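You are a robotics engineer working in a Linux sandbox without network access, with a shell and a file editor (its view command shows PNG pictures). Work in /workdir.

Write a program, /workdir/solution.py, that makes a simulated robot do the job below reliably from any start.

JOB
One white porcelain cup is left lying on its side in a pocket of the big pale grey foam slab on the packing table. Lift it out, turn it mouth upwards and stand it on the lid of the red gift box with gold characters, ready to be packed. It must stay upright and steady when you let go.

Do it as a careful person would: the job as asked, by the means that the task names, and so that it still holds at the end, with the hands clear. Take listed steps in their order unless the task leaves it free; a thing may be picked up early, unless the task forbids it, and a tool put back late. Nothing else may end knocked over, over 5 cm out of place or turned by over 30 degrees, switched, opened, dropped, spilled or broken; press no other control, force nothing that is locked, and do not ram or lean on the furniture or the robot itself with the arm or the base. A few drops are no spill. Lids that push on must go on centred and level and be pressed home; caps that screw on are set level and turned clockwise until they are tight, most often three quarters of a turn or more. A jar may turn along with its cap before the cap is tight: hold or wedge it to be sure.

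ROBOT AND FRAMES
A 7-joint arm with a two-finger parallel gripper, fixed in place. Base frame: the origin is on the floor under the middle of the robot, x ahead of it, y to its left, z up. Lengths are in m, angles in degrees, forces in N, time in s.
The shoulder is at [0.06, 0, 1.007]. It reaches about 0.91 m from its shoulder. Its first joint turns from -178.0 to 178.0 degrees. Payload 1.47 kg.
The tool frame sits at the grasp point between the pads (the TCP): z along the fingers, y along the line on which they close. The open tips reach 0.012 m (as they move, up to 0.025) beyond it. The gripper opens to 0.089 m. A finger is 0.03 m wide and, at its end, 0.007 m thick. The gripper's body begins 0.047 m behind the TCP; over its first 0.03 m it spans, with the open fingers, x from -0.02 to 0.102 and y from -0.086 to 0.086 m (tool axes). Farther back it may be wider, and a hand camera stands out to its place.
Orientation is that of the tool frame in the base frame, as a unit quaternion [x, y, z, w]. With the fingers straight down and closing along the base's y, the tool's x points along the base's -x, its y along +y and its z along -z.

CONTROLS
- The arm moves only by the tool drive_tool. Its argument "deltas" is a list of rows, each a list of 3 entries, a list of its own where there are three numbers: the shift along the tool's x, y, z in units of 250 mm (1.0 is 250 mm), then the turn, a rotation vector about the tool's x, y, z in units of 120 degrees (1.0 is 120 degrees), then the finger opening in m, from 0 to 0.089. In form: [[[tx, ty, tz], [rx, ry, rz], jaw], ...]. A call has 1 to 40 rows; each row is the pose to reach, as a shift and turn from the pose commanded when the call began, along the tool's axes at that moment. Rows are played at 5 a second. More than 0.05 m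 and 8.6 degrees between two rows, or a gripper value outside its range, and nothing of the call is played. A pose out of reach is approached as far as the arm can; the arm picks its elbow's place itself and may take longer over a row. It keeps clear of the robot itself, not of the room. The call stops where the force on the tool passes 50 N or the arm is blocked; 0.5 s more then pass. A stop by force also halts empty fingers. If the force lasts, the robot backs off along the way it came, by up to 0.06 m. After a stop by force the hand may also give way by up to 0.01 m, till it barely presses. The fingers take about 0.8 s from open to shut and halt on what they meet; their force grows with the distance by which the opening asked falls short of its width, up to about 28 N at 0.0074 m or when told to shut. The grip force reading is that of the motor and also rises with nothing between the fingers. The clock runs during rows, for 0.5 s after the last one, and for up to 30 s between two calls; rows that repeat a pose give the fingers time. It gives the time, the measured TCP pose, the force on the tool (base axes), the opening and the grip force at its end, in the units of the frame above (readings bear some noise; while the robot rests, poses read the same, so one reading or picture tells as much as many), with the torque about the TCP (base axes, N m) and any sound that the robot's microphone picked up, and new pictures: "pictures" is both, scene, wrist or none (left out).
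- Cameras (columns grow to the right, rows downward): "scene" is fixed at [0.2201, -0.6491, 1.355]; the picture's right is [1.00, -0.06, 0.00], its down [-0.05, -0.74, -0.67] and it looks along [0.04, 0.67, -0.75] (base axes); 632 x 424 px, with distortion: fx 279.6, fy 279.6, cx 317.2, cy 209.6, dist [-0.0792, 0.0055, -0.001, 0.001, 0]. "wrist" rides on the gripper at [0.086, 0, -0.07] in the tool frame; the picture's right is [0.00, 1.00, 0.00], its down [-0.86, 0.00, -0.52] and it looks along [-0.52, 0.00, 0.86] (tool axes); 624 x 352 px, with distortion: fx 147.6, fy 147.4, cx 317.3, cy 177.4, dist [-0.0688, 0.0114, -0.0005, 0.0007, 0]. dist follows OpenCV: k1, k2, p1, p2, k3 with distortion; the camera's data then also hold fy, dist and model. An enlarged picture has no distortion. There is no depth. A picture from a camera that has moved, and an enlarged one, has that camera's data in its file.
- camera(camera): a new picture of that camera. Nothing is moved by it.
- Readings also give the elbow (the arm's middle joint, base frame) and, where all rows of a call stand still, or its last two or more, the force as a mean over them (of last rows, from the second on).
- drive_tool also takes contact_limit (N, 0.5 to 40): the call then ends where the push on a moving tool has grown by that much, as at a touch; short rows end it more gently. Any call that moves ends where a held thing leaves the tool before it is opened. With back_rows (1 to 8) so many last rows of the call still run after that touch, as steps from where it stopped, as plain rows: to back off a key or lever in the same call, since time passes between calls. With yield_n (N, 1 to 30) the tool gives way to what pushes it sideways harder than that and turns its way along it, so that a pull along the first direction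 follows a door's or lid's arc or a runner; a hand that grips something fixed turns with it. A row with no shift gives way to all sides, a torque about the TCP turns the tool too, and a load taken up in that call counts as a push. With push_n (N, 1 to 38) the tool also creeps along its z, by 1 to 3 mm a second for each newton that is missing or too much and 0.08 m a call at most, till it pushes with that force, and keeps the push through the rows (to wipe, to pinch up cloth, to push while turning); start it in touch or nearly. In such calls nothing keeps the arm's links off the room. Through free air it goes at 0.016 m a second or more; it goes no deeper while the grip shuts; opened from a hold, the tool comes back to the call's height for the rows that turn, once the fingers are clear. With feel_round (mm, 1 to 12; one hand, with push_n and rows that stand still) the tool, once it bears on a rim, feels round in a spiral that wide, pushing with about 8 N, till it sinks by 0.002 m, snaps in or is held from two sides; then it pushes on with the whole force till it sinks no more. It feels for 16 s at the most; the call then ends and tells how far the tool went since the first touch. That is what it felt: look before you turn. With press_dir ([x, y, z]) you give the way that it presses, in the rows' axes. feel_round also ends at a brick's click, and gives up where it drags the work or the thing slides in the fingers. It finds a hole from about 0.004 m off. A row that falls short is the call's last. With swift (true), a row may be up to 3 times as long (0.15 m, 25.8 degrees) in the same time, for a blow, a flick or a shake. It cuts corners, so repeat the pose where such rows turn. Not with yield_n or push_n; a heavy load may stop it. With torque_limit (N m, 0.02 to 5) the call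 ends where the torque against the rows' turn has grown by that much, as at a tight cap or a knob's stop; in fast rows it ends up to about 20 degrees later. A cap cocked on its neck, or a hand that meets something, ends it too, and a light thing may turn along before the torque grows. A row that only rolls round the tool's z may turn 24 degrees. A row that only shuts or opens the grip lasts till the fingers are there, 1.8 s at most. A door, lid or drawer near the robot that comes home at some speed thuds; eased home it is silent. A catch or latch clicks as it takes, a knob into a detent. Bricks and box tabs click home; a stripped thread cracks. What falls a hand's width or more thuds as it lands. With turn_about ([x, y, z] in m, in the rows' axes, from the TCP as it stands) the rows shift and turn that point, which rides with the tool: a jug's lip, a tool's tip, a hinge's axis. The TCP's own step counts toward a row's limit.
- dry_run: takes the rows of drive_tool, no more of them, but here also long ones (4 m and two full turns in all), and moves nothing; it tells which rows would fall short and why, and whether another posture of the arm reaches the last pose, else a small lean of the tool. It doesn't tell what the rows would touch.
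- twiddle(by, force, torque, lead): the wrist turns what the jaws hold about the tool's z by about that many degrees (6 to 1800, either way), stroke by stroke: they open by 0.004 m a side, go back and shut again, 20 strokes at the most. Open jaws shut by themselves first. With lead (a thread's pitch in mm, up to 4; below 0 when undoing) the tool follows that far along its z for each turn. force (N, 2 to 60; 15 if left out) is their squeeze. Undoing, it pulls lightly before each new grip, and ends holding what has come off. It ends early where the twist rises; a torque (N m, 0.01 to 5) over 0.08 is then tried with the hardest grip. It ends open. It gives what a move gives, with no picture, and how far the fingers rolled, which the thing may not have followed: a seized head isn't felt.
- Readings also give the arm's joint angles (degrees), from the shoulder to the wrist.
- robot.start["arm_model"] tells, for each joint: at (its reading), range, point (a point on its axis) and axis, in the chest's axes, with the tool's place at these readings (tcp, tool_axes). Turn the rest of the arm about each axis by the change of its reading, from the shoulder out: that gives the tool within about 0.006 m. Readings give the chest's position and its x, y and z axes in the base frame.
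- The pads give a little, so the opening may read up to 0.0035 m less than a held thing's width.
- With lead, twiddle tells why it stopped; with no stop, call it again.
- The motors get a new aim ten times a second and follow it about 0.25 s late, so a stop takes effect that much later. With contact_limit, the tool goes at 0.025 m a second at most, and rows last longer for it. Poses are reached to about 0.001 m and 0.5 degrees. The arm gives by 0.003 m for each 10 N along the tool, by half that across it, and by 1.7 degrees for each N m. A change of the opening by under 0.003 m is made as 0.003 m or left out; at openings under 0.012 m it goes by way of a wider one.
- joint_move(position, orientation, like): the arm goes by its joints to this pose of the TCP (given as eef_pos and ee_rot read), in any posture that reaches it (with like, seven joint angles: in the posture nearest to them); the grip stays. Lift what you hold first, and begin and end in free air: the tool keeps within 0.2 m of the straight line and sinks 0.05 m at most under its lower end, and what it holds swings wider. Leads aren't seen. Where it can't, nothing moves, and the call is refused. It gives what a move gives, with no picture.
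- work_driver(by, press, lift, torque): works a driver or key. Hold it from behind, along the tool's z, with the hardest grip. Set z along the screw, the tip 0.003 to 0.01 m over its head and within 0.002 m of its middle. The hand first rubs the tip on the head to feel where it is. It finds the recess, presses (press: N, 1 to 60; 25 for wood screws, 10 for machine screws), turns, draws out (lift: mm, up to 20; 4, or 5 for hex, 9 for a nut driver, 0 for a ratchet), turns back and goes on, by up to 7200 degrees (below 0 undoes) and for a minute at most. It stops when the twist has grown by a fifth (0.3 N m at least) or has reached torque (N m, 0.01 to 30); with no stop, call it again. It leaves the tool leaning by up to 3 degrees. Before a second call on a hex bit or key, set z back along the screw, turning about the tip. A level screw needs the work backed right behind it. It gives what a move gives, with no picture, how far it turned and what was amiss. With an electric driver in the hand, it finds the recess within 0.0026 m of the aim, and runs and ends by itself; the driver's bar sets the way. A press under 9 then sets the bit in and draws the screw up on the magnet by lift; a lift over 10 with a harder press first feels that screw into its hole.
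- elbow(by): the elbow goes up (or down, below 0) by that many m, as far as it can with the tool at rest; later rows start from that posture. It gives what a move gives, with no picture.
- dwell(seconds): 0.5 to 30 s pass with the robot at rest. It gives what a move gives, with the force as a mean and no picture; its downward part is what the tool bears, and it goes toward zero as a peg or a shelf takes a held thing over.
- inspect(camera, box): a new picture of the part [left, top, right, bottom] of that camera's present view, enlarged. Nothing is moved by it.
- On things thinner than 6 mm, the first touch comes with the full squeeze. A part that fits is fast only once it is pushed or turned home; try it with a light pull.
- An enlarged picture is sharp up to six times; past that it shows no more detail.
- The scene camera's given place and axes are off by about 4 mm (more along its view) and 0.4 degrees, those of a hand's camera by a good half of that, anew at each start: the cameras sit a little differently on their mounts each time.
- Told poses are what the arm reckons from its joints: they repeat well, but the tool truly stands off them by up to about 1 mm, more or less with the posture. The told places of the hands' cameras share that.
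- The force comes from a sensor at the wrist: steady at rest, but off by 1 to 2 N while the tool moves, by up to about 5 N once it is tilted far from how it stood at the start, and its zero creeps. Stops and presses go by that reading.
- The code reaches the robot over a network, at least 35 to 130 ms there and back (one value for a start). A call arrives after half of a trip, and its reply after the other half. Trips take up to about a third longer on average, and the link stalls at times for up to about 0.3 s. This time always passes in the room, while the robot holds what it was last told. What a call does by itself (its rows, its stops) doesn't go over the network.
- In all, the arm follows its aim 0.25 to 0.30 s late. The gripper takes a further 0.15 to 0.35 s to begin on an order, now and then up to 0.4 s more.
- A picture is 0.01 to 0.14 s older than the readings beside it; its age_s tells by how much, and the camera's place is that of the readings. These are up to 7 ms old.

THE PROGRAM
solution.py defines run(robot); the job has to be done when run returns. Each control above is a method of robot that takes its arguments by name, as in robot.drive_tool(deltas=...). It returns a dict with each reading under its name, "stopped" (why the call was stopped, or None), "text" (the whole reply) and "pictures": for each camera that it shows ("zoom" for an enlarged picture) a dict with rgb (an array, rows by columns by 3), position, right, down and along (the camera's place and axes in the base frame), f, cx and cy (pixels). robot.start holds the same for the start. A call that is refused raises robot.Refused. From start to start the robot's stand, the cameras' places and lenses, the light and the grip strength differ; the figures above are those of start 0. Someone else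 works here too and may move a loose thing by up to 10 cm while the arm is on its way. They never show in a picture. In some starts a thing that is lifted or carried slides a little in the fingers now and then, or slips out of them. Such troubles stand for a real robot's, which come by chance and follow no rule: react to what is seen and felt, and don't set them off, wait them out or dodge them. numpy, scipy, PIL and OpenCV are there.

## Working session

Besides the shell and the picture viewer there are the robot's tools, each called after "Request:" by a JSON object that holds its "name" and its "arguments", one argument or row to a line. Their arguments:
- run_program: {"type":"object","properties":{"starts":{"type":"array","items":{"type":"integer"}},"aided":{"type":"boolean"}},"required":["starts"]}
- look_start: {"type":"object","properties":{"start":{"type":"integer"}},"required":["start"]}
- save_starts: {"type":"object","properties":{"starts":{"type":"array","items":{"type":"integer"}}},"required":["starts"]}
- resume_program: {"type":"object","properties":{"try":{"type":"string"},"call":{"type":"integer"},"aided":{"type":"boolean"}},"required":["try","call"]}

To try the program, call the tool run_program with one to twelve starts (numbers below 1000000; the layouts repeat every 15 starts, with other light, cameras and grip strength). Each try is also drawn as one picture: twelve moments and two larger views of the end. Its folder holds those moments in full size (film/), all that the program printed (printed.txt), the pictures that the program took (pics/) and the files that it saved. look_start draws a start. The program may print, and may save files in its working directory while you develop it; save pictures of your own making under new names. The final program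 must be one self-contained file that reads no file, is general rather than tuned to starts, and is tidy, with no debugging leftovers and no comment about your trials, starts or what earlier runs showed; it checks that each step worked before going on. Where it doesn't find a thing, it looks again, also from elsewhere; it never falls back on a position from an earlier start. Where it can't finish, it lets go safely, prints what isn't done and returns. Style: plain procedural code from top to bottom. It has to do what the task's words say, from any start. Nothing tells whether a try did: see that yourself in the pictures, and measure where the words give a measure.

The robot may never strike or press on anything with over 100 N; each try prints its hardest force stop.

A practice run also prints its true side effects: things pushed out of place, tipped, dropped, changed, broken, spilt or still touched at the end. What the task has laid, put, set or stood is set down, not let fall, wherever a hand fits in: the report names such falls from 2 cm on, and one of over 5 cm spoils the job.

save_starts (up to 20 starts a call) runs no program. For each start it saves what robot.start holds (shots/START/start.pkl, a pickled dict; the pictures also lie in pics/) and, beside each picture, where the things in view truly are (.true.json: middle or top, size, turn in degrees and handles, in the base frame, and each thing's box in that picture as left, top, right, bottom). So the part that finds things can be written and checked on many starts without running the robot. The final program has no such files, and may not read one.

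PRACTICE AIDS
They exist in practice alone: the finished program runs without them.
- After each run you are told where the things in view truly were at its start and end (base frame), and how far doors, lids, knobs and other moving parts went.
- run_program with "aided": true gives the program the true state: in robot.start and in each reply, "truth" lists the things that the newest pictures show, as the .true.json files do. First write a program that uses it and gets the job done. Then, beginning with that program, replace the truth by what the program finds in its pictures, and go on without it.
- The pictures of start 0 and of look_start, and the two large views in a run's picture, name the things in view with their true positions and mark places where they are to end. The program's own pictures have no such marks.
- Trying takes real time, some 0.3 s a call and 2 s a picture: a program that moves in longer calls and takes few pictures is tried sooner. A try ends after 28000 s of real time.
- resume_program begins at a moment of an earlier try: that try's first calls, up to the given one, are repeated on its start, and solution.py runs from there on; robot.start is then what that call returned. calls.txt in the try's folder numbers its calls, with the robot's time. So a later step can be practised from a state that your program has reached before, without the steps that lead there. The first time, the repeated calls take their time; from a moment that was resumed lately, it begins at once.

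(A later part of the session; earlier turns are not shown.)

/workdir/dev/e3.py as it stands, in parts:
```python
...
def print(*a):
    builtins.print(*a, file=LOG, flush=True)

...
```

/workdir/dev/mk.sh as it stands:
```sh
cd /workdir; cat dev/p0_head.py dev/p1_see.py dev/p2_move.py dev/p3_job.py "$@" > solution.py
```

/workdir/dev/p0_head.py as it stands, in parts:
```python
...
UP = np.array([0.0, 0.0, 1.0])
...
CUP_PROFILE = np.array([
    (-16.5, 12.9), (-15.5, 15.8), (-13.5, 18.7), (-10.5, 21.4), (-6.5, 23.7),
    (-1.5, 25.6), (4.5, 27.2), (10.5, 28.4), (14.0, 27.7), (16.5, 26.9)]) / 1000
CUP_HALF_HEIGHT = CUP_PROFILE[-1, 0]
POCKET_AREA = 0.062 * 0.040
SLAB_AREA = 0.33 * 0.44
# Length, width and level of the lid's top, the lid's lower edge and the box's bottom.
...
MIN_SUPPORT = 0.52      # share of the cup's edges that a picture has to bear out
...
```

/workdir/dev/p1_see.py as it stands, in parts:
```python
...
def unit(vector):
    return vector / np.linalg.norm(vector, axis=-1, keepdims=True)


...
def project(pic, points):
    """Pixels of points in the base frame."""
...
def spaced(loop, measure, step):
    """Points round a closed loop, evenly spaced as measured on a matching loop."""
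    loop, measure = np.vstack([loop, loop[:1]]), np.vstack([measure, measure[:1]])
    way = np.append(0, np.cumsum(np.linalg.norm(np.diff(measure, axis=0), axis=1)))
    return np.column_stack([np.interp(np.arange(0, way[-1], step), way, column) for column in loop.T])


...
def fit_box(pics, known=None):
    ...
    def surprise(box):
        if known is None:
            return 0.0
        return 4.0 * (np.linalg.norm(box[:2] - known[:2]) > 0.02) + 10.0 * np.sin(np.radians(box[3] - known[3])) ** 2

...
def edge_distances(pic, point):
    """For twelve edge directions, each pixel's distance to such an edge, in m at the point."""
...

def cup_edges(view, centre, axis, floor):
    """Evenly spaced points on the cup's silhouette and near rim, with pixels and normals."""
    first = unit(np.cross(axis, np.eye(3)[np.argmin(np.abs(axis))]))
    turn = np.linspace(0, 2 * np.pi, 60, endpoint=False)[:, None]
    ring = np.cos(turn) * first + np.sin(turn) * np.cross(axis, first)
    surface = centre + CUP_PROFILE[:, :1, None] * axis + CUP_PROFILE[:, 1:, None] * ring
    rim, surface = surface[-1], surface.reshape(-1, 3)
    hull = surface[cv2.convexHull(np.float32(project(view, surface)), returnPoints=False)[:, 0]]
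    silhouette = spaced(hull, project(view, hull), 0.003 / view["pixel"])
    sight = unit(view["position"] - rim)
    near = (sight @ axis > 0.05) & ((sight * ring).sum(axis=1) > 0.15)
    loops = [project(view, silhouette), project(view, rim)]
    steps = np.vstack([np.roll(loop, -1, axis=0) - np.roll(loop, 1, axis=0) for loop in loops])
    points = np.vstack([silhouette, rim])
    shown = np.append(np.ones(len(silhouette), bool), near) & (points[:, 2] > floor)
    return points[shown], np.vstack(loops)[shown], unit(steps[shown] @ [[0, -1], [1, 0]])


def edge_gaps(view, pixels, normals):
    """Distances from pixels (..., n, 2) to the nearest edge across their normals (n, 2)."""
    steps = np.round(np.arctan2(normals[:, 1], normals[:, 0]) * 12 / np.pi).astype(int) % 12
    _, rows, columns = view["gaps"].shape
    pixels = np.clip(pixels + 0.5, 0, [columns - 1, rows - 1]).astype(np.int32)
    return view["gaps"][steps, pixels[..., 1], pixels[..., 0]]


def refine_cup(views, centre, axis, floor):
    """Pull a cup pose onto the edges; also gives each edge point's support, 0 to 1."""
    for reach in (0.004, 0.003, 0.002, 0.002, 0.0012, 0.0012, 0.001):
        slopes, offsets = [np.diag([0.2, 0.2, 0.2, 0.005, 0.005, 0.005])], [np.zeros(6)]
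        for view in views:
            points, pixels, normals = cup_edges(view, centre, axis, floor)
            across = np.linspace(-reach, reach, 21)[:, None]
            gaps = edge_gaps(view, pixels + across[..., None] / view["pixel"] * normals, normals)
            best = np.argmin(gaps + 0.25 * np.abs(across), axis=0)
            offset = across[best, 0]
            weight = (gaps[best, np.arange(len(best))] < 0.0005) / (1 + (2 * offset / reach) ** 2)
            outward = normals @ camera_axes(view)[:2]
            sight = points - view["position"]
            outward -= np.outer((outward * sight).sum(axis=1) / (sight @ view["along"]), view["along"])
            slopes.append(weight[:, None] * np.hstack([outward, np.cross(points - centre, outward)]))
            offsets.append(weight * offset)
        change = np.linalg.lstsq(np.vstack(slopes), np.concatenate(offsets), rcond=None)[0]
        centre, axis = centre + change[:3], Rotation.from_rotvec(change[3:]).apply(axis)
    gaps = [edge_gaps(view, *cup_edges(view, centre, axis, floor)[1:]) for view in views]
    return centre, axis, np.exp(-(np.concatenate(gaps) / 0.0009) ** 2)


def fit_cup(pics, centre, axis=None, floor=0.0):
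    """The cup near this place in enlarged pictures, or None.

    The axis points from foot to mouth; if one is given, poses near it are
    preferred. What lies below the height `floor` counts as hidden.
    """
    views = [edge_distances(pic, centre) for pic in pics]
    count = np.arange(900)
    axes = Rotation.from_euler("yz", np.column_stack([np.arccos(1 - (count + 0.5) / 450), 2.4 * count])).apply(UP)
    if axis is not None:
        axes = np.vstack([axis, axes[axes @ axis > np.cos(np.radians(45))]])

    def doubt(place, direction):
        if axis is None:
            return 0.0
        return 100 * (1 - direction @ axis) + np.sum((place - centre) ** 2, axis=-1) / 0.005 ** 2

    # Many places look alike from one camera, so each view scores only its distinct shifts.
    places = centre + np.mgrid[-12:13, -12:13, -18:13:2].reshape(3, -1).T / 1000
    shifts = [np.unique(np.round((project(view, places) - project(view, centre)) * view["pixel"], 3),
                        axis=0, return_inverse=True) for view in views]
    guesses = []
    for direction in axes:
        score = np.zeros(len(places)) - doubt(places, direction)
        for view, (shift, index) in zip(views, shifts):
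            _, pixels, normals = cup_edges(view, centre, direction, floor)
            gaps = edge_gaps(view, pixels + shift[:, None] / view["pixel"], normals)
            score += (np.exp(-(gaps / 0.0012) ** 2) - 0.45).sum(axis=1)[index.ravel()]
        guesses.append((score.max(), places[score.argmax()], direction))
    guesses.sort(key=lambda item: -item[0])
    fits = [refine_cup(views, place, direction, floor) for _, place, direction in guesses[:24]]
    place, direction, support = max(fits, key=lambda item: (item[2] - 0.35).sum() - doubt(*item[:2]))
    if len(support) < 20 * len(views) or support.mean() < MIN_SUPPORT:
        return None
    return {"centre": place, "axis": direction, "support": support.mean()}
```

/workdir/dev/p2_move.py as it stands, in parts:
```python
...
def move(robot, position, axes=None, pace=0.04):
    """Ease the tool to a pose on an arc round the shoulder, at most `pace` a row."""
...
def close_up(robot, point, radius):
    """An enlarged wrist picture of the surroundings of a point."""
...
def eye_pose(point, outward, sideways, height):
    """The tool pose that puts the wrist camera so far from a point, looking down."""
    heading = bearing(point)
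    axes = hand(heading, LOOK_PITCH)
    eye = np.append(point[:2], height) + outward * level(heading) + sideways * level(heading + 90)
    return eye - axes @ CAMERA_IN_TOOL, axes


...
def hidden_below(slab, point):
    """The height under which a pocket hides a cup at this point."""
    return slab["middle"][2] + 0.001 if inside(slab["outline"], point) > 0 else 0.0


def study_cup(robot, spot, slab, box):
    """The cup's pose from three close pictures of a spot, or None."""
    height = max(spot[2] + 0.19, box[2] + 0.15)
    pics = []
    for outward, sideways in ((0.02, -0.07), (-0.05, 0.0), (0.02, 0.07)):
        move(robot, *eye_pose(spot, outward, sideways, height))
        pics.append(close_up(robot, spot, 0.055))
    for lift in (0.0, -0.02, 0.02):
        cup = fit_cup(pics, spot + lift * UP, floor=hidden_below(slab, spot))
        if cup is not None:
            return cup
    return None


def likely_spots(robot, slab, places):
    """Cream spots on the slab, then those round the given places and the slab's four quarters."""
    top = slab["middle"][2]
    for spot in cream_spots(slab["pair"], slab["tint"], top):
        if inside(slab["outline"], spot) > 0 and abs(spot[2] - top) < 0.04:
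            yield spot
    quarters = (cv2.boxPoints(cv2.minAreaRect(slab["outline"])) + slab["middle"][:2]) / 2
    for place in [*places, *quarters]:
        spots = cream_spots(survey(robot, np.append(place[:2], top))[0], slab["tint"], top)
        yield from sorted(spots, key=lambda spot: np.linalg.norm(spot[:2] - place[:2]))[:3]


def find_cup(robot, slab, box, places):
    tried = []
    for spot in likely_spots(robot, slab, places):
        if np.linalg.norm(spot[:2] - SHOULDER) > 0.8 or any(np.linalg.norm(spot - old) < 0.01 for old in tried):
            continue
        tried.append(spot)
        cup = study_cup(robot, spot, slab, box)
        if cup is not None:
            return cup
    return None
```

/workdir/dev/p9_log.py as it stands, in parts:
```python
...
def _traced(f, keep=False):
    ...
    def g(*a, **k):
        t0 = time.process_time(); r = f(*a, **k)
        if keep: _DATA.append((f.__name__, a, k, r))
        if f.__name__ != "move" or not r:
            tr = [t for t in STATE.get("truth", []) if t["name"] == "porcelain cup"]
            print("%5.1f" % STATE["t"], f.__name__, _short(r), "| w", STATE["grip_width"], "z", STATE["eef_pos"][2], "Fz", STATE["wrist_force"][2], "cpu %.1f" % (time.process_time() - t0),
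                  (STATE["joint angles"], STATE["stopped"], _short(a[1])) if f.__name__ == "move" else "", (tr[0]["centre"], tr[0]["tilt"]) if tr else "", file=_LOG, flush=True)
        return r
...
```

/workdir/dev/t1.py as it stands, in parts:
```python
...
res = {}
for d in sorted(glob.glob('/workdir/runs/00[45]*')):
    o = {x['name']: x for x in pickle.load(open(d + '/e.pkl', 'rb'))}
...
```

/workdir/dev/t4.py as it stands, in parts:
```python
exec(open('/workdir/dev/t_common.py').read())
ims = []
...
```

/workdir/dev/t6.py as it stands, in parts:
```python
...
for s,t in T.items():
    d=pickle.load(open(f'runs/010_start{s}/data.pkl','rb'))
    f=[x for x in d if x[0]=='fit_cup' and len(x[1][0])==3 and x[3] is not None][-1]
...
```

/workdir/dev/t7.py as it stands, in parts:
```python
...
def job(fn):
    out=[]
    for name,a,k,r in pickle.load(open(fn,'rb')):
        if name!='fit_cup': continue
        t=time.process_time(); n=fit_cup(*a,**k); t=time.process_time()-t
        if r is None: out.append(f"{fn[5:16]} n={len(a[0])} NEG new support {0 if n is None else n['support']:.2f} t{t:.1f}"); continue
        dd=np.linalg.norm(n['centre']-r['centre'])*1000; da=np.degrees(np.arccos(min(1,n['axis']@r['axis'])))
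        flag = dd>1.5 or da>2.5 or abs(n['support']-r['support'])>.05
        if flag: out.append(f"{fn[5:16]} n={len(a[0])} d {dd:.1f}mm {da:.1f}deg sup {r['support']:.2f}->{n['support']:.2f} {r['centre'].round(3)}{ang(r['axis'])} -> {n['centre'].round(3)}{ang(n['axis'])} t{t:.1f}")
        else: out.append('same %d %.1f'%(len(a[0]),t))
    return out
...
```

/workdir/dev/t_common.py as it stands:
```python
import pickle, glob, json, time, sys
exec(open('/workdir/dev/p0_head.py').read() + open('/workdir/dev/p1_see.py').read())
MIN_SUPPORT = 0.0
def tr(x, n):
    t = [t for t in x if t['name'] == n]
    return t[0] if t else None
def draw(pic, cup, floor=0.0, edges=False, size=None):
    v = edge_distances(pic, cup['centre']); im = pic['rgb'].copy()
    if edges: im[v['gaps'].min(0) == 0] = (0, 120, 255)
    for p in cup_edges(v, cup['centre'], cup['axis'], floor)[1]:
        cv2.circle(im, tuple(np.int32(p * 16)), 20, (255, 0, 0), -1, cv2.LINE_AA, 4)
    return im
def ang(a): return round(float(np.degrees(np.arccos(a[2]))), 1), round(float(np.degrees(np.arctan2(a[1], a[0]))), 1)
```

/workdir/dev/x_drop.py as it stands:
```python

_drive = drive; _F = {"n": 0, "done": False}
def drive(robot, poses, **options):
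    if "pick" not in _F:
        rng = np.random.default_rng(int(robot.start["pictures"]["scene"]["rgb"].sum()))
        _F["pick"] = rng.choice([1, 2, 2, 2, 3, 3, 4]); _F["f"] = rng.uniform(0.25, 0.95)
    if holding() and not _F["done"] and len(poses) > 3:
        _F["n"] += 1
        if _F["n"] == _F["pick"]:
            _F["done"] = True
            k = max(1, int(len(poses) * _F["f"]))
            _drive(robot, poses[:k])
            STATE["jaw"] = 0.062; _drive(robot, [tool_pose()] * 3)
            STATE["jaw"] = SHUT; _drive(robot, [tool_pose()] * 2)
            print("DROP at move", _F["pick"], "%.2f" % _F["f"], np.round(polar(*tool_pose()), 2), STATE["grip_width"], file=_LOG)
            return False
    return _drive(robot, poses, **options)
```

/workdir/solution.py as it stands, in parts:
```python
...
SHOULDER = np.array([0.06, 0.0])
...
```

View /workdir/dev/v.png

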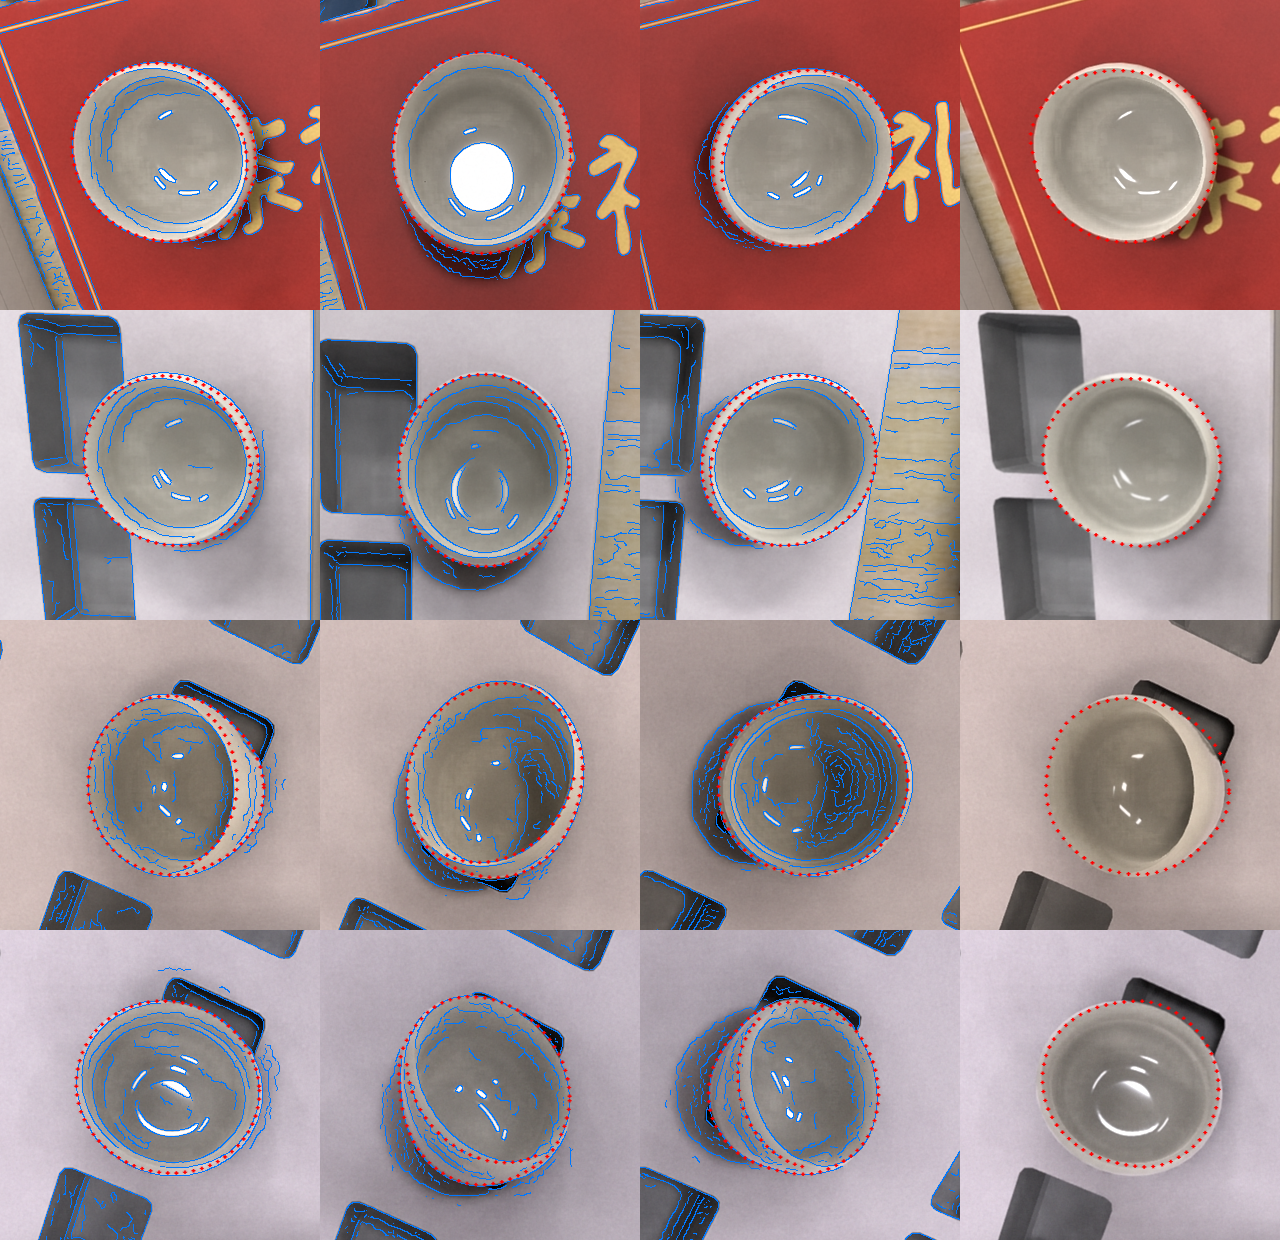

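```bash
cd /workdir; python3 - <<'EOF'
s=open('dev/p1_see.py').read()
old=s[s.index('def edge_gaps'):s.index('def refine_cup')]
new='''def edge_kinds(normals):
    """Which of the twelve edge directions each normal has."""
    return np.round(np.arctan2(normals[:, 1], normals[:, 0]) * 12 / np.pi).astype(int) % 12


def edge_gaps(view, pixels, normals):
    """Distances from pixels (..., n, 2) to the nearest edge across their normals (n, 2)."""
    _, rows, columns = view["gaps"].shape
    pixels = np.clip(pixels + 0.5, 0, [columns - 1, rows - 1]).astype(np.int32)
    return view["gaps"][edge_kinds(normals), pixels[..., 1], pixels[..., 0]]


def edge_scores(view, centre, places, axes, floor):
    """For one axis after another, how well the edges agree with the cup at each of the places."""
    _, rows, columns = view["gaps"].shape
    agreement = np.exp(-(view["gaps"].reshape(-1, columns) / 0.0012) ** 2) - 0.45
    scales = view["pixel"] * view["f"] / ((places - view["position"]) @ view["along"])
    terms = np.float32(np.column_stack([project(view, places), scales, np.ones(len(places))]))
    for axis, shift in axes:
        _, pixels, normals = cup_edges(view, centre + shift, axis, floor)
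        spokes = np.float32(pixels - project(view, centre)).T
        across = terms[:, :1] + terms[:, 2:3] * spokes[0]
        down = terms[:, 1:2] + terms[:, 2:3] * spokes[1] + np.float32(rows * edge_kinds(normals))
        if len(pixels) == 0:
            yield np.zeros(len(places))
        else:
            yield cv2.remap(agreement, across, down, cv2.INTER_NEAREST, borderValue=-0.45).sum(axis=1)


'''
s=s.replace(old,new)
old=s[s.index('def fit_cup'):]
new='''def fit_cup(pics, centre, axis=None, floor=0.0):
    """The cup near this place in enlarged pictures, or None.

    The axis points from foot to mouth; if one is given, poses near it are
    preferred. What lies below the height `floor` counts as hidden.
    """
    views = [edge_distances(pic, centre) for pic in pics]
    count = np.arange(900)
    axes = Rotation.from_euler("yz", np.column_stack([np.arccos(1 - (count + 0.5) / 450), 2.4 * count])).apply(UP)
    if axis is None:
        shifts = -0.008 * axes      # seen from afar, the middle seems to lie in the cup's wide end
    else:
        axes = np.vstack([axis, axes[axes @ axis > np.cos(np.radians(45))]])
        shifts = np.zeros_like(axes)

    def doubt(place, direction):
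        if axis is None:
            return 8 * max(0.0, -direction[2])
        return 100 * (1 - direction @ axis) + np.sum((place - centre) ** 2, axis=-1) / 0.005 ** 2

    places = centre + np.mgrid[-8:9, -8:9, -14:15:2].reshape(3, -1).T * 0.0015
    scores = [edge_scores(view, centre, places, zip(axes, shifts), floor) for view in views]
    guesses = []
    for direction, shift, *parts in zip(axes, shifts, *scores):
        score = sum(parts) - doubt(places, direction)
        guesses.append((score.max(), places[score.argmax()] + shift, direction))
    guesses.sort(key=lambda item: -item[0])
    fits = [refine_cup(views, place, direction, floor) for _, place, direction in guesses[:24]]
    place, direction, support = max(fits, key=lambda item: (item[2] - 0.35).sum() - doubt(*item[:2]))
    if len(support) < 20 * len(views) or support.mean() < MIN_SUPPORT:
        return None
    return {"centre": place, "axis": direction, "support": support.mean()}
'''
s=s.replace(old,new)
s=s.replace('''    terms = np.float32(np.column_stack([project(view, places), scales, np.ones(len(places))]))
    for axis, shift in axes:
        _, pixels, normals = cup_edges(view, centre + shift, axis, floor)
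        spokes = np.float32(pixels - project(view, centre)).T
        across = terms[:, :1] + terms[:, 2:3] * spokes[0]
        down = terms[:, 1:2] + terms[:, 2:3] * spokes[1] + np.float32(rows * edge_kinds(normals))
        if len(pixels) == 0:
            yield np.zeros(len(places))
        else:
            yield cv2.remap(agreement, across, down, cv2.INTER_NEAREST, borderValue=-0.45).sum(axis=1)
''','''    x, y, scales = np.float32([*project(view, places).T, scales])[..., None]
    for middle, axis in poses:
        _, pixels, normals = cup_edges(view, middle, axis, floor)
        if len(pixels) == 0:
            yield np.zeros(len(places))
            continue
        across, down = np.float32(pixels - project(view, centre)).T
        layers = np.float32(rows * edge_kinds(normals))
        yield cv2.remap(agreement, x + scales * across, y + scales * down + layers,
                        cv2.INTER_NEAREST, borderValue=-0.45).sum(axis=1)
''')
s=s.replace('''def edge_scores(view, centre, places, axes, floor):
    """For one axis after another, how well the edges agree with the cup at each of the places."""''','''def edge_scores(view, centre, places, poses, floor):
    """For one cup pose after another, how well the edges agree when it is moved from the centre to each place."""''')
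s=s.replace("zip(axes, shifts), floor) for view","zip(centre + shifts, axes), floor) for view")
open('dev/p1_see.py','w').write(s)
EOF
python3 dev/t7.py 'runs/010_*' 'runs/007_start2[378]' 'runs/009_start3[2-7]'
```

```text
007_start23 n=3 NEG new support 0.24 t7.0
007_start23 n=3 NEG new support 0.21 t6.8
007_start23 n=3 NEG new support 0.26 t7.1
007_start23 n=1 d 1.3mm 3.9deg sup 0.89->0.90 [ 0.643 -0.262  0.816](37.5, 40.5) -> [ 0.643 -0.262  0.815](38.8, 46.4) t0.4
007_start23 n=1 d 0.7mm 5.2deg sup 0.87->0.87 [ 0.641 -0.261  0.836](41.5, 45.3) -> [ 0.641 -0.261  0.837](45.7, 49.7) t0.4
007_start23 n=1 d 2.2mm 7.9deg sup 0.89->0.92 [ 0.332 -0.623  0.903](4.1, 149.0) -> [ 0.332 -0.623  0.901](11.7, 132.8) t0.5
007_start23 n=3 d 12.3mm 145.8deg sup 0.68->0.83 [ 0.65  -0.257  0.827](167.9, 75.3) -> [ 0.647 -0.255  0.815](23.2, 44.9) t6.9
007_start27 n=3 NEG new support 0.21 t7.0
007_start27 n=3 NEG new support 0.22 t6.4
007_start27 n=3 NEG new support 0.26 t7.3
007_start27 n=3 NEG new support 0.00 t5.9
007_start27 n=3 NEG new support 0.00 t3.2
007_start27 n=3 NEG new support 0.31 t7.6
007_start28 n=3 NEG new support 0.26 t7.1
007_start28 n=3 NEG new support 0.23 t8.6
007_start28 n=3 NEG new support 0.27 t8.0
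010_start0/ n=3 d 14.6mm 139.0deg sup 0.81->0.83 [ 0.635 -0.376  0.84 ](140.0, 9.9) -> [ 0.64  -0.376  0.827](1.6, 62.0) t6.9
010_start1/ n=3 d 14.9mm 140.3deg sup 0.73->0.82 [ 0.405 -0.565  0.879](136.6, -39.0) -> [ 0.409 -0.569  0.866](3.8, 127.3) t6.5
010_start3/ n=3 d 17.4mm 166.4deg sup 0.87->0.83 [ 0.563 -0.464  0.843](171.6, 134.3) -> [ 0.563 -0.464  0.826](5.1, 131.7) t8.7
010_start4/ n=3 d 13.1mm 142.4deg sup 0.73->0.87 [ 0.684 -0.218  0.831](154.2, -24.3) -> [ 0.685 -0.221  0.818](20.2, 45.1) t8.3
010_start5/ n=3 NEG new support 0.00 t6.7
010_start5/ n=3 NEG new support 0.00 t3.1
010_start5/ n=3 NEG new support 0.32 t7.9
010_start5/ n=3 NEG new support 0.37 t7.5
010_start5/ n=3 NEG new support 0.34 t7.5
010_start5/ n=3 NEG new support 0.33 t8.3
010_start5/ n=3 NEG new support 0.21 t9.4
010_start5/ n=3 NEG new support 0.21 t8.0
010_start5/ n=3 NEG new support 0.22 t8.2
010_start5/ n=3 NEG new support 0.00 t3.6
010_start5/ n=3 NEG new support 0.00 t2.1
010_start5/ n=3 NEG new support 0.00 t9.9
010_start5/ n=3 NEG new support 0.34 t10.3
010_start5/ n=3 NEG new support 0.33 t9.7
010_start5/ n=3 NEG new support 0.35 t12.2
010_start5/ n=3 d 17.5mm 159.3deg sup 0.82->0.73 [ 0.51  -0.583  0.775](158.0, -79.2) -> [ 0.512 -0.587  0.758](9.7, 170.6) t12.2
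010_start6/ n=3 d 10.8mm 145.3deg sup 0.73->0.80 [ 0.724 -0.251  0.826](164.6, -136.1) -> [ 0.72  -0.25   0.816](24.6, -75.6) t7.4
010_start7/ n=1 d 1.7mm 0.6deg sup 0.92->0.91 [ 0.687 -0.223  0.808](86.1, 45.6) -> [ 0.688 -0.222  0.809](85.5, 45.5) t0.4
010_start7/ n=3 d 14.8mm 141.1deg sup 0.81->0.84 [ 0.626 -0.378  0.84 ](139.9, 7.3) -> [ 0.631 -0.378  0.826](2.5, 127.4) t8.5
010_start9/ n=1 d 3.5mm 14.4deg sup 0.92->0.94 [ 0.658 -0.258  0.816](49.5, -136.2) -> [ 0.656 -0.26   0.818](35.2, -138.8) t0.5
010_start9/ n=1 d 0.5mm 3.4deg sup 0.92->0.94 [ 0.658 -0.26   0.837](47.6, -161.4) -> [ 0.658 -0.261  0.837](51.0, -160.7) t0.5
010_start9/ n=1 d 6.7mm 11.3deg sup 0.61->0.90 [ 0.34  -0.62   0.908](17.6, -144.9) -> [ 0.339 -0.622  0.914](7.3, -121.0) t0.5
79 same ['same 3 4.5', 'same 1 0.4', 'same 1 0.5', 'same 1 0.6', 'same 3 6.4', 'same 3 5.2']
```

```bash
cd /workdir; cat > dev/t11.py <<'EOF'
import sys; sys.path.insert(0,'dev')
from t_common import *
import t_common
# radial edge profile around the fitted rim / foot rings
def profile(pics,cup,h,near):
    out=[]
    for r in np.arange(0.008,0.0295,0.0005):
        v=[]
        for p in pics:
            view=p['_v'] if '_v' in p else p.setdefault('_v',edge_distances(p,cup['centre']))
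            a=cup['axis']; f=unit(np.cross(a,[1,.3,.2])); t=np.linspace(0,2*np.pi,60,endpoint=False)[:,None]
            ring=np.cos(t)*f+np.sin(t)*np.cross(a,f); pts=cup['centre']+h*a+r*ring
            s=unit(view['position']-pts); ok=(np.sign(h)*(s@a)>.05)&((((s*ring).sum(1)>.15) if near else ((s*ring).sum(1)<=.15)))&(pts[:,2]>.807 if cup['centre'][2]>.79 else True)
            px=project(view,pts); st=np.roll(px,-1,0)-np.roll(px,1,0)
            if ok.any(): v+=list(np.exp(-(edge_gaps(view,px[ok],unit(st[ok]@[[0,-1],[1,0]]))/.0006)**2))
        out.append(np.mean(v) if v else 0)
    return np.array(out)
R=np.arange(0.008,0.0295,0.0005)*1000
np.set_printoptions(linewidth=250)
print(' '*14,' '.join('%2d'%r if r%1<.1 else ' .' for r in R+.01))
for s in (0,1,3,4,6,7,8,9,5):
    d=pickle.load(open(f'runs/010_start{s}/data.pkl','rb'))
    f=[x for x in d if x[0]=='fit_cup' and len(x[1][0])==3 and x[3] is not None][-1]
    cup=f[3] if s in (5,8,9) else fit_cup(*f[1],**f[2])
    for near in (1,0):
        print(s,'near' if near else 'far ','%5.0f '%ang(cup['axis'])[0],' '.join('%2d'%min(99,100*x) for x in profile(f[1][0],cup,.0165*(-1 if s==5 else 1),near)))
    if s==5: cv2.imwrite('dev/v.png',np.hstack([draw(p,cup,0,True) for p in f[1][0]])[...,::-1])
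EOF
python3 dev/t11.py
```

```text
                8  .  9  . 10  . 11  . 12  . 13  . 14  . 15  . 16  . 17  . 18  . 19  . 20  . 21  . 22  . 23  . 24  . 25  . 26  . 27  . 28  . 29
0 near     2   0  0  0  2  5  2  0  0  0  0  1  2  0  0  0  0  1  4  4  7  9  7  6  1  0  0  2  3  8 12 13 14 19 31 48 53 65 60 33 12  6  4 10
0 far      2  10  5  4  4  6  7  6  9 11  9  7  5  8  9  8 10 13 12 12 10  8 14 20 19 20 21 23 26 32 34 34 36 38 40 32 17 25 56 70 42 30 31 26
1 near     4   0  0  0  0  0  0  0  0  2  3  2  1  0  0  0  2  1  1  2  0  2  3  2  1  2  1  0  0  0  1  2  2  0  2 20 49 69 62 45 24  9  0  2
1 far      4   5  4  1  1  0  0  1  0  0  2  1  1  2  4  8 11 12  7  6  6  7 11 14 11  8 13 22 27 28 27 33 34 32 24 13  7 16 45 56 44 32 28 20
3 near     5   0  0  0  0  0  0  0  0  0  0  2  1  0  0  0  0  2  4  5  2  0  0  0  0  0  0  0  0  0  2  4  6  9 20 36 44 54 66 54 38 24 10  6
3 far      5   3  2  2  1  1  2  2  3  5  5  3  3  4  4  3  4  9 14 11  8 10 10 10 14 15 14 16 23 27 33 36 41 40 23 14 22 32 46 59 52 38 34 22
4 near    20   2  0  0  2  7  8  5  4  6  5  4  7  8  3  0  0  2  6  4  3  5  7 10  9  4  5  8 11 14 17 24 27 24 23 24 22 37 76 80 29  5  1  3
4 far     20   5  5  5  7  7  7 10 10 12 15 12 16 23 17 10 14 16 14 13 16 18 14 14 20 30 28 25 28 37 53 44 31 43 44 26 11 15 48 77 61 46 36 19
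6 near    25  12 16 13  9  9  8 12 14 10  7  8  8  5  3  2  1  0  0  0  0  1  1  1  0  0  0  3 13 27 39 39 35 27 24 26 32 34 36 45 41 28 29 41
6 far     25   2  2  3  4  5  5  6  5  3  4  5  7  9  8  7 12 15 14 13 11  9  8  9 15 23 26 29 37 38 31 33 45 46 35 20 20 32 49 59 49 48 36 16
7 near     2   0  0  0  1  9 14 11  5  2  2  3  5  6  1  3  7 10  9  4  3  7  5  4  3  6 10 14 13 16 24 24 18 23 35 49 56 74 66 34 18 10  5 12
7 far      2   5  2  2  4  9 12  9  8  9 10 10 11 15 15 12 12 15 15 15 17 18 22 25 26 25 26 27 30 33 34 37 43 45 39 24 14 26 54 67 46 29 30 22
8 near    36  10 13 15 15 13 11  9 12 13 15 10  7  9 10 10  5  5 11 15 13 12 12 17 22 23 12 10 15 21 29 28 21 18 15  8  8 34 73 75 36 11  4  6
8 far     36   9 10 13 13 13 11 15 15 16 18 19 21 19 18 16 16 21 24 24 24 27 28 26 27 31 30 29 33 36 32 29 29 21 20 19 15 26 61 73 54 41 32 23
9 near    43   1  1  1  1  1  1  0  2  4  5  4  5  3  3  3  4  5  6  5  2  1  0  1  1  2  4  4  1  2  7 15 19 18 10  8 14 36 74 72 33 11  6  8
9 far     43   6  3  4  6 13 18 20 19 18 18 18 18 16 13 10  9 11 14 18 21 23 22 22 26 32 34 32 27 24 22 21 20 20 19 14 12 30 64 82 59 41 34 31
5 near   158   0  0  0  0  0  1  9 30 44 43 23  6  2  3  3  3  1  4  5  4  4  4  6  7  6  9  2  0  2  4  6  6  5  5  1  0  0  2  2  1  0  0  0
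5 far    158   1  0  0  1  1  6 15 21 15 14 18 29 32 28 25 21 22 22 18 16 19 21 19 16 16 21 25 21 18 19 17 14 14 14 14 12 11 10 10  8  7  8 12
```

View /workdir/dev/v.png

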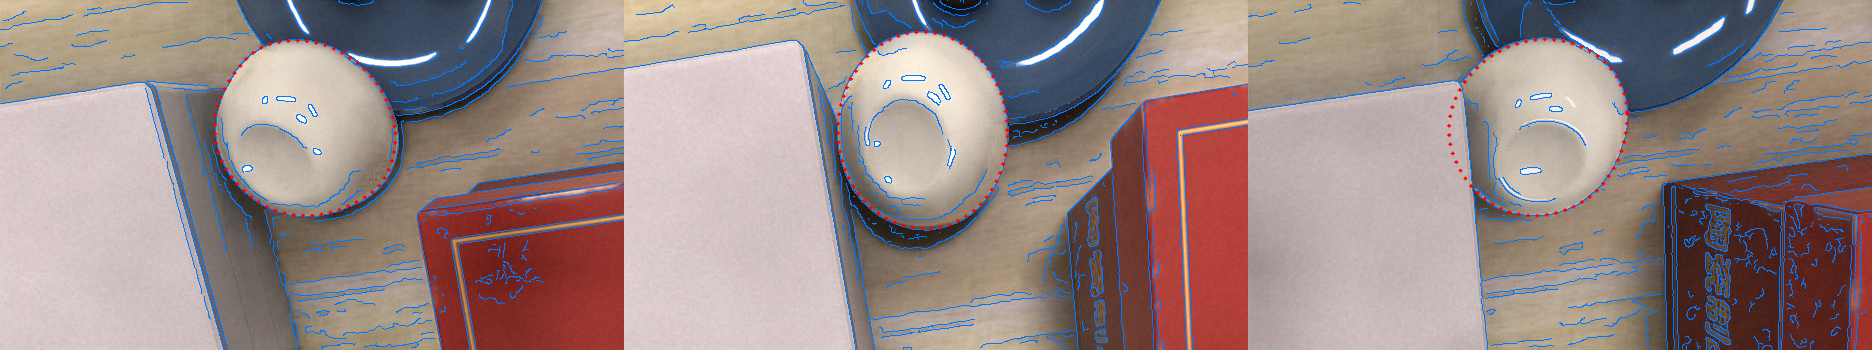

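```bash
cd /workdir; cp dev/p1_see.py dev/p1_see.bak; python3 - <<'EOF'
s=open('dev/p1_see.py').read()
old=s[s.index('def cup_edges'):s.index('def edge_kinds')]
new='''def cup_edges(view, centre, axis, floor):
    """Points on the cup's silhouette and on the near side of its rim or foot, with pixels and normals."""
    first = unit(np.cross(axis, np.eye(3)[np.argmin(np.abs(axis))]))
    turn = np.linspace(0, 2 * np.pi, 60, endpoint=False)[:, None]
    ring = np.cos(turn) * first + np.sin(turn) * np.cross(axis, first)
    surface = (centre + CUP_PROFILE[:, :1, None] * axis + CUP_PROFILE[:, 1:, None] * ring).reshape(-1, 3)
    hull = surface[cv2.convexHull(np.float32(project(view, surface)), returnPoints=False)[:, 0]]
    silhouette = spaced(hull, project(view, hull), 0.003 / view["pixel"])
    foot_shows = unit(view["position"] - centre) @ axis < -0.65
    end, radius = (-axis, FOOT_RADIUS) if foot_shows else (axis, RIM_RADIUS)
    rim = centre + CUP_HALF_HEIGHT * end + radius * ring
    sight = unit(view["position"] - rim)
    near = (sight @ end > 0.05) & ((sight * ring).sum(axis=1) > 0.15)
    loops = [project(view, silhouette), project(view, rim)]
    steps = np.vstack([np.roll(loop, -1, axis=0) - np.roll(loop, 1, axis=0) for loop in loops])
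    points = np.vstack([silhouette, rim])
    shown = np.append(np.ones(len(silhouette), bool), near) & (points[:, 2] > floor)
    return points[shown], np.vstack(loops)[shown], unit(steps[shown] @ [[0, -1], [1, 0]])


'''
s=s.replace(old,new)
s=s.replace("return 8 * max(0.0, -direction[2])","return 0.0")
open('dev/p1_see.py','w').write(s)
s=open('dev/p0_head.py').read()
s=s.replace("CUP_HALF_HEIGHT = CUP_PROFILE[-1, 0]\n","CUP_HALF_HEIGHT = CUP_PROFILE[-1, 0]\nRIM_RADIUS, FOOT_RADIUS = 0.0264, 0.0124     # where these show as edges\n")
open('dev/p0_head.py','w').write(s)
EOF
sed -i "s/if r is None: out.append/if r is None and os.environ.get('NONEG'): continue\n        if r is None: out.append/; s/if name!='fit_cup': continue/if name!='fit_cup' or (r is None and os.environ.get('NONEG')): continue/" dev/t7.py
NONEG=1 python3 dev/t7.py 'runs/010_*' 'runs/007_start2[378]' 'runs/009_start3[2-7]'; python3 dev/t1.py
```

```text
007_start23 n=1 d 1.3mm 3.9deg sup 0.89->0.90 [ 0.643 -0.262  0.816](37.5, 40.5) -> [ 0.643 -0.262  0.815](38.8, 46.4) t0.7
007_start23 n=1 d 0.9mm 14.2deg sup 0.87->0.83 [ 0.641 -0.261  0.836](41.5, 45.3) -> [ 0.641 -0.26   0.836](30.6, 61.1) t0.7
007_start23 n=1 d 2.1mm 8.1deg sup 0.89->0.90 [ 0.332 -0.623  0.903](4.1, 149.0) -> [ 0.332 -0.623  0.901](11.9, 133.4) t1.0
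007_start23 n=3 d 12.5mm 146.7deg sup 0.68->0.83 [ 0.65  -0.257  0.827](167.9, 75.3) -> [ 0.647 -0.255  0.814](22.3, 44.8) t11.0
010_start0/ n=3 d 14.8mm 139.1deg sup 0.81->0.86 [ 0.635 -0.376  0.84 ](140.0, 9.9) -> [ 0.64  -0.375  0.826](1.0, 34.2) t11.4
010_start1/ n=3 d 14.9mm 138.2deg sup 0.73->0.84 [ 0.405 -0.565  0.879](136.6, -39.0) -> [ 0.409 -0.569  0.865](2.3, 93.2) t11.4
010_start3/ n=3 d 17.5mm 168.3deg sup 0.87->0.85 [ 0.563 -0.464  0.843](171.6, 134.3) -> [ 0.563 -0.463  0.826](3.4, 151.7) t11.6
010_start4/ n=3 d 13.3mm 143.3deg sup 0.73->0.89 [ 0.684 -0.218  0.831](154.2, -24.3) -> [ 0.685 -0.221  0.818](19.1, 45.4) t11.7
010_start5/ n=3 d 0.1mm 0.5deg sup 0.82->0.76 [ 0.51  -0.583  0.775](158.0, -79.2) -> [ 0.51  -0.583  0.775](157.5, -79.6) t12.9
010_start6/ n=1 d 1.6mm 1.5deg sup 0.94->0.97 [ 0.722 -0.256  0.802](85.5, 45.7) -> [ 0.723 -0.255  0.803](84.0, 45.4) t0.6
010_start6/ n=3 d 9.5mm 139.0deg sup 0.73->0.83 [ 0.724 -0.251  0.826](164.6, -136.1) -> [ 0.719 -0.25   0.817](31.8, -73.1) t11.1
010_start7/ n=1 d 1.7mm 1.5deg sup 0.92->0.95 [ 0.687 -0.223  0.808](86.1, 45.6) -> [ 0.688 -0.222  0.809](84.6, 45.2) t0.6
010_start7/ n=3 d 14.9mm 142.5deg sup 0.81->0.86 [ 0.626 -0.378  0.84 ](139.9, 7.3) -> [ 0.631 -0.378  0.826](3.9, 141.4) t11.5
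010_start9/ n=1 d 3.9mm 7.2deg sup 0.92->0.89 [ 0.658 -0.258  0.816](49.5, -136.2) -> [ 0.657 -0.259  0.82 ](56.2, -132.6) t0.7
010_start9/ n=1 d 0.5mm 3.4deg sup 0.92->0.94 [ 0.658 -0.26   0.837](47.6, -161.4) -> [ 0.658 -0.261  0.837](51.0, -160.7) t0.7
010_start9/ n=1 d 6.7mm 12.1deg sup 0.61->0.90 [ 0.34  -0.62   0.908](17.6, -144.9) -> [ 0.339 -0.622  0.914](7.0, -114.8) t0.8
78 same ['same 3 8.1', 'same 1 0.5', 'same 1 0.7', 'same 1 0.9', 'same 3 10.7', 'same 3 8.4']
side-1 pos [3.2 4.9 5.6] ang [1.5 1.9 2.1] sup [0.87 0.93 0.95]
  wrong side-1 pos [0. 0. 0.] ang [0. 0. 0.] sup [0.  0.  0.7]
pre pos [3.6 6.2 7. ] ang [0.5 1.4 2.1] sup [0.88 0.94 0.97]
  wrong pre pos [0. 0. 0.] ang [0. 0. 0.] sup [0.19 0.32 0.47]
lifted pos [3.2 4.8 7.9] ang [0.8 3.  3.1] sup [0.8  0.84 0.87]
  wrong lifted pos [0. 0. 0.] ang [0. 0. 0.] sup [0.26 0.34 0.37]
turned pos [3.4 5.1 6.5] ang [1.2 2.6 5.5] sup [0.66 0.76 0.84]
  wrong turned pos [0. 0. 0.] ang [0. 0. 0.] sup [0.18 0.28 0.35]
over pos [2.8 4.8 5. ] ang [1.3 4.1 7.3] sup [0.58 0.69 0.73]
  wrong over pos [0. 0. 0.] ang [0. 0. 0.] sup [0.23 0.28 0.33]
end pos [4.  4.8 5.3] ang [1.  1.5 1.8] sup [0.83 0.87 0.89]
  wrong end pos [0. 0. 0.] ang [0. 0. 0.] sup [0.21 0.24 0.3 ]
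```

```bash
cd /workdir; cat > dev/t12.py <<'EOF'
exec(open('/workdir/dev/t_common.py').read())
for d in sorted(glob.glob('/workdir/runs/00[45]*')):
    o = {x['name']: x for x in pickle.load(open(d + '/e.pkl', 'rb'))}
    c = np.array(tr(o['side-1']['truth'], 'porcelain cup')['centre'])
    pics = [o[n]['zoom'] for n in ('side-1','side1')]
    for s in (-.06,.06):
        f = fit_cup(pics, c + pics[0]['right'] * s, None, 0.807)
        if f and f['support']>.4:
            n=[len(cup_edges(edge_distances(p,f['centre']),f['centre'],f['axis'],.807)[0]) for p in pics]
            print(d[-8:],s,f['centre'].round(3),ang(f['axis']),round(float(f['support']),2),n)
EOF
python3 dev/t12.py
```

```text
4_start1 -0.06 [ 0.721 -0.168  0.794] (79.2, 51.2) 0.55 [22, 23]
4_start8 -0.06 [ 0.681 -0.204  0.796] (82.6, 48.9) 0.62 [23, 23]
4_start8 0.06 [ 0.61  -0.302  0.799] (87.2, -135.0) 0.45 [31, 25]
_start11 0.06 [ 0.615 -0.307  0.795] (83.5, -135.6) 0.7 [23, 22]
_start12 -0.06 [ 0.688 -0.2    0.794] (68.2, 47.4) 0.59 [21, 24]
_start13 -0.06 [ 0.682 -0.203  0.794] (83.3, 45.4) 0.58 [20, 21]
_start13 0.06 [ 0.611 -0.302  0.801] (87.3, -135.2) 0.5 [38, 28]
_start14 0.06 [ 0.611 -0.305  0.796] (78.9, -142.4) 0.5 [22, 22]
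5_start5 -0.06 [ 0.684 -0.206  0.796] (83.7, 46.8) 0.63 [23, 23]
5_start6 0.06 [ 0.691 -0.309  0.793] (83.6, -135.0) 0.66 [21, 20]
5_start9 -0.06 [ 0.691 -0.208  0.793] (79.3, 51.9) 0.57 [21, 21]
```

```bash
cd /workdir; cat > dev/t13.py <<'EOF'
exec(open('/workdir/dev/t_common.py').read())
out={}
for fn in sorted(glob.glob('runs/00[79]_*/data.pkl')+glob.glob('runs/010_*/data.pkl')):
    for name,a,k,r in pickle.load(open(fn,'rb')):
        if name!='fit_cup' or r is None: continue
        floor=k.get('floor',a[3] if len(a)>3 else 0)
        n=np.mean([len(cup_edges({**p,'pixel':(r['centre']-p['position'])@p['along']/p['f']},r['centre'],r['axis'],floor)[0]) for p in a[0]])
        out.setdefault((len(a[0]),floor>0),[]).append(n)
for k,v in out.items(): print(k,len(v),np.percentile(v,[0,10,50,100]).round(1))
EOF
python3 dev/t13.py
```

```text
(3, np.True_) 48 [42.3 42.7 43.7 83.7]
(1, np.True_) 42 [52. 54. 56. 64.]
(1, False) 72 [66. 80. 81. 82.]
(2, False) 25 [63.5 81.  82.  83. ]
(3, False) 2 [76.3 76.4 76.7 77. ]
```

```bash
cd /workdir; python3 - <<'EOF'
s=open('dev/p1_see.py').read()
s=s.replace("if len(support) < 20 * len(views) or support.mean() < MIN_SUPPORT:","if support.sum() < 24 * len(views) or support.mean() < MIN_SUPPORT:")
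open('dev/p1_see.py','w').write(s)
s=open('dev/p2_move.py').read()
old=s[s.index('def study_cup'):s.index('def likely_spots')]
new='''def study_cup(robot, spot, slab, height):
    """The cup's pose from three close pictures of a spot, taken from this height, or None."""
    pics = []
    for outward, sideways in ((0.02, -0.07), (-0.05, 0.0), (0.02, 0.07)):
        move(robot, *eye_pose(spot, outward, sideways, height))
        pics.append(close_up(robot, spot, 0.055))
    return fit_cup(pics, spot, floor=hidden_below(slab, spot))


'''
s=s.replace(old,new)
old=s[s.index('def find_cup'):]
new='''def find_cup(robot, slab, box, places):
    """The cup, or None. A spot within reach is studied twice at most, the second time from higher up."""
    tried = []
    for spot in likely_spots(robot, slab, places):
        times = sum(np.linalg.norm(spot - old) < 0.02 for old in tried)
        if times > 1 or np.linalg.norm(spot[:2] - SHOULDER) > 0.8:
            continue
        tried.append(spot)
        cup = study_cup(robot, spot, slab, max(spot[2] + 0.19, box[2] + 0.15) + 0.04 * times)
        if cup is not None:
            return cup
    return None
'''
s=s.replace(old,new)
open('dev/p2_move.py','w').write(s)
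EOF
sh dev/mk.sh dev/p9_log.py dev/x_drop.py; python3 -c "import ast;ast.parse(open('solution.py').read())"
```

```text
(no output)
```

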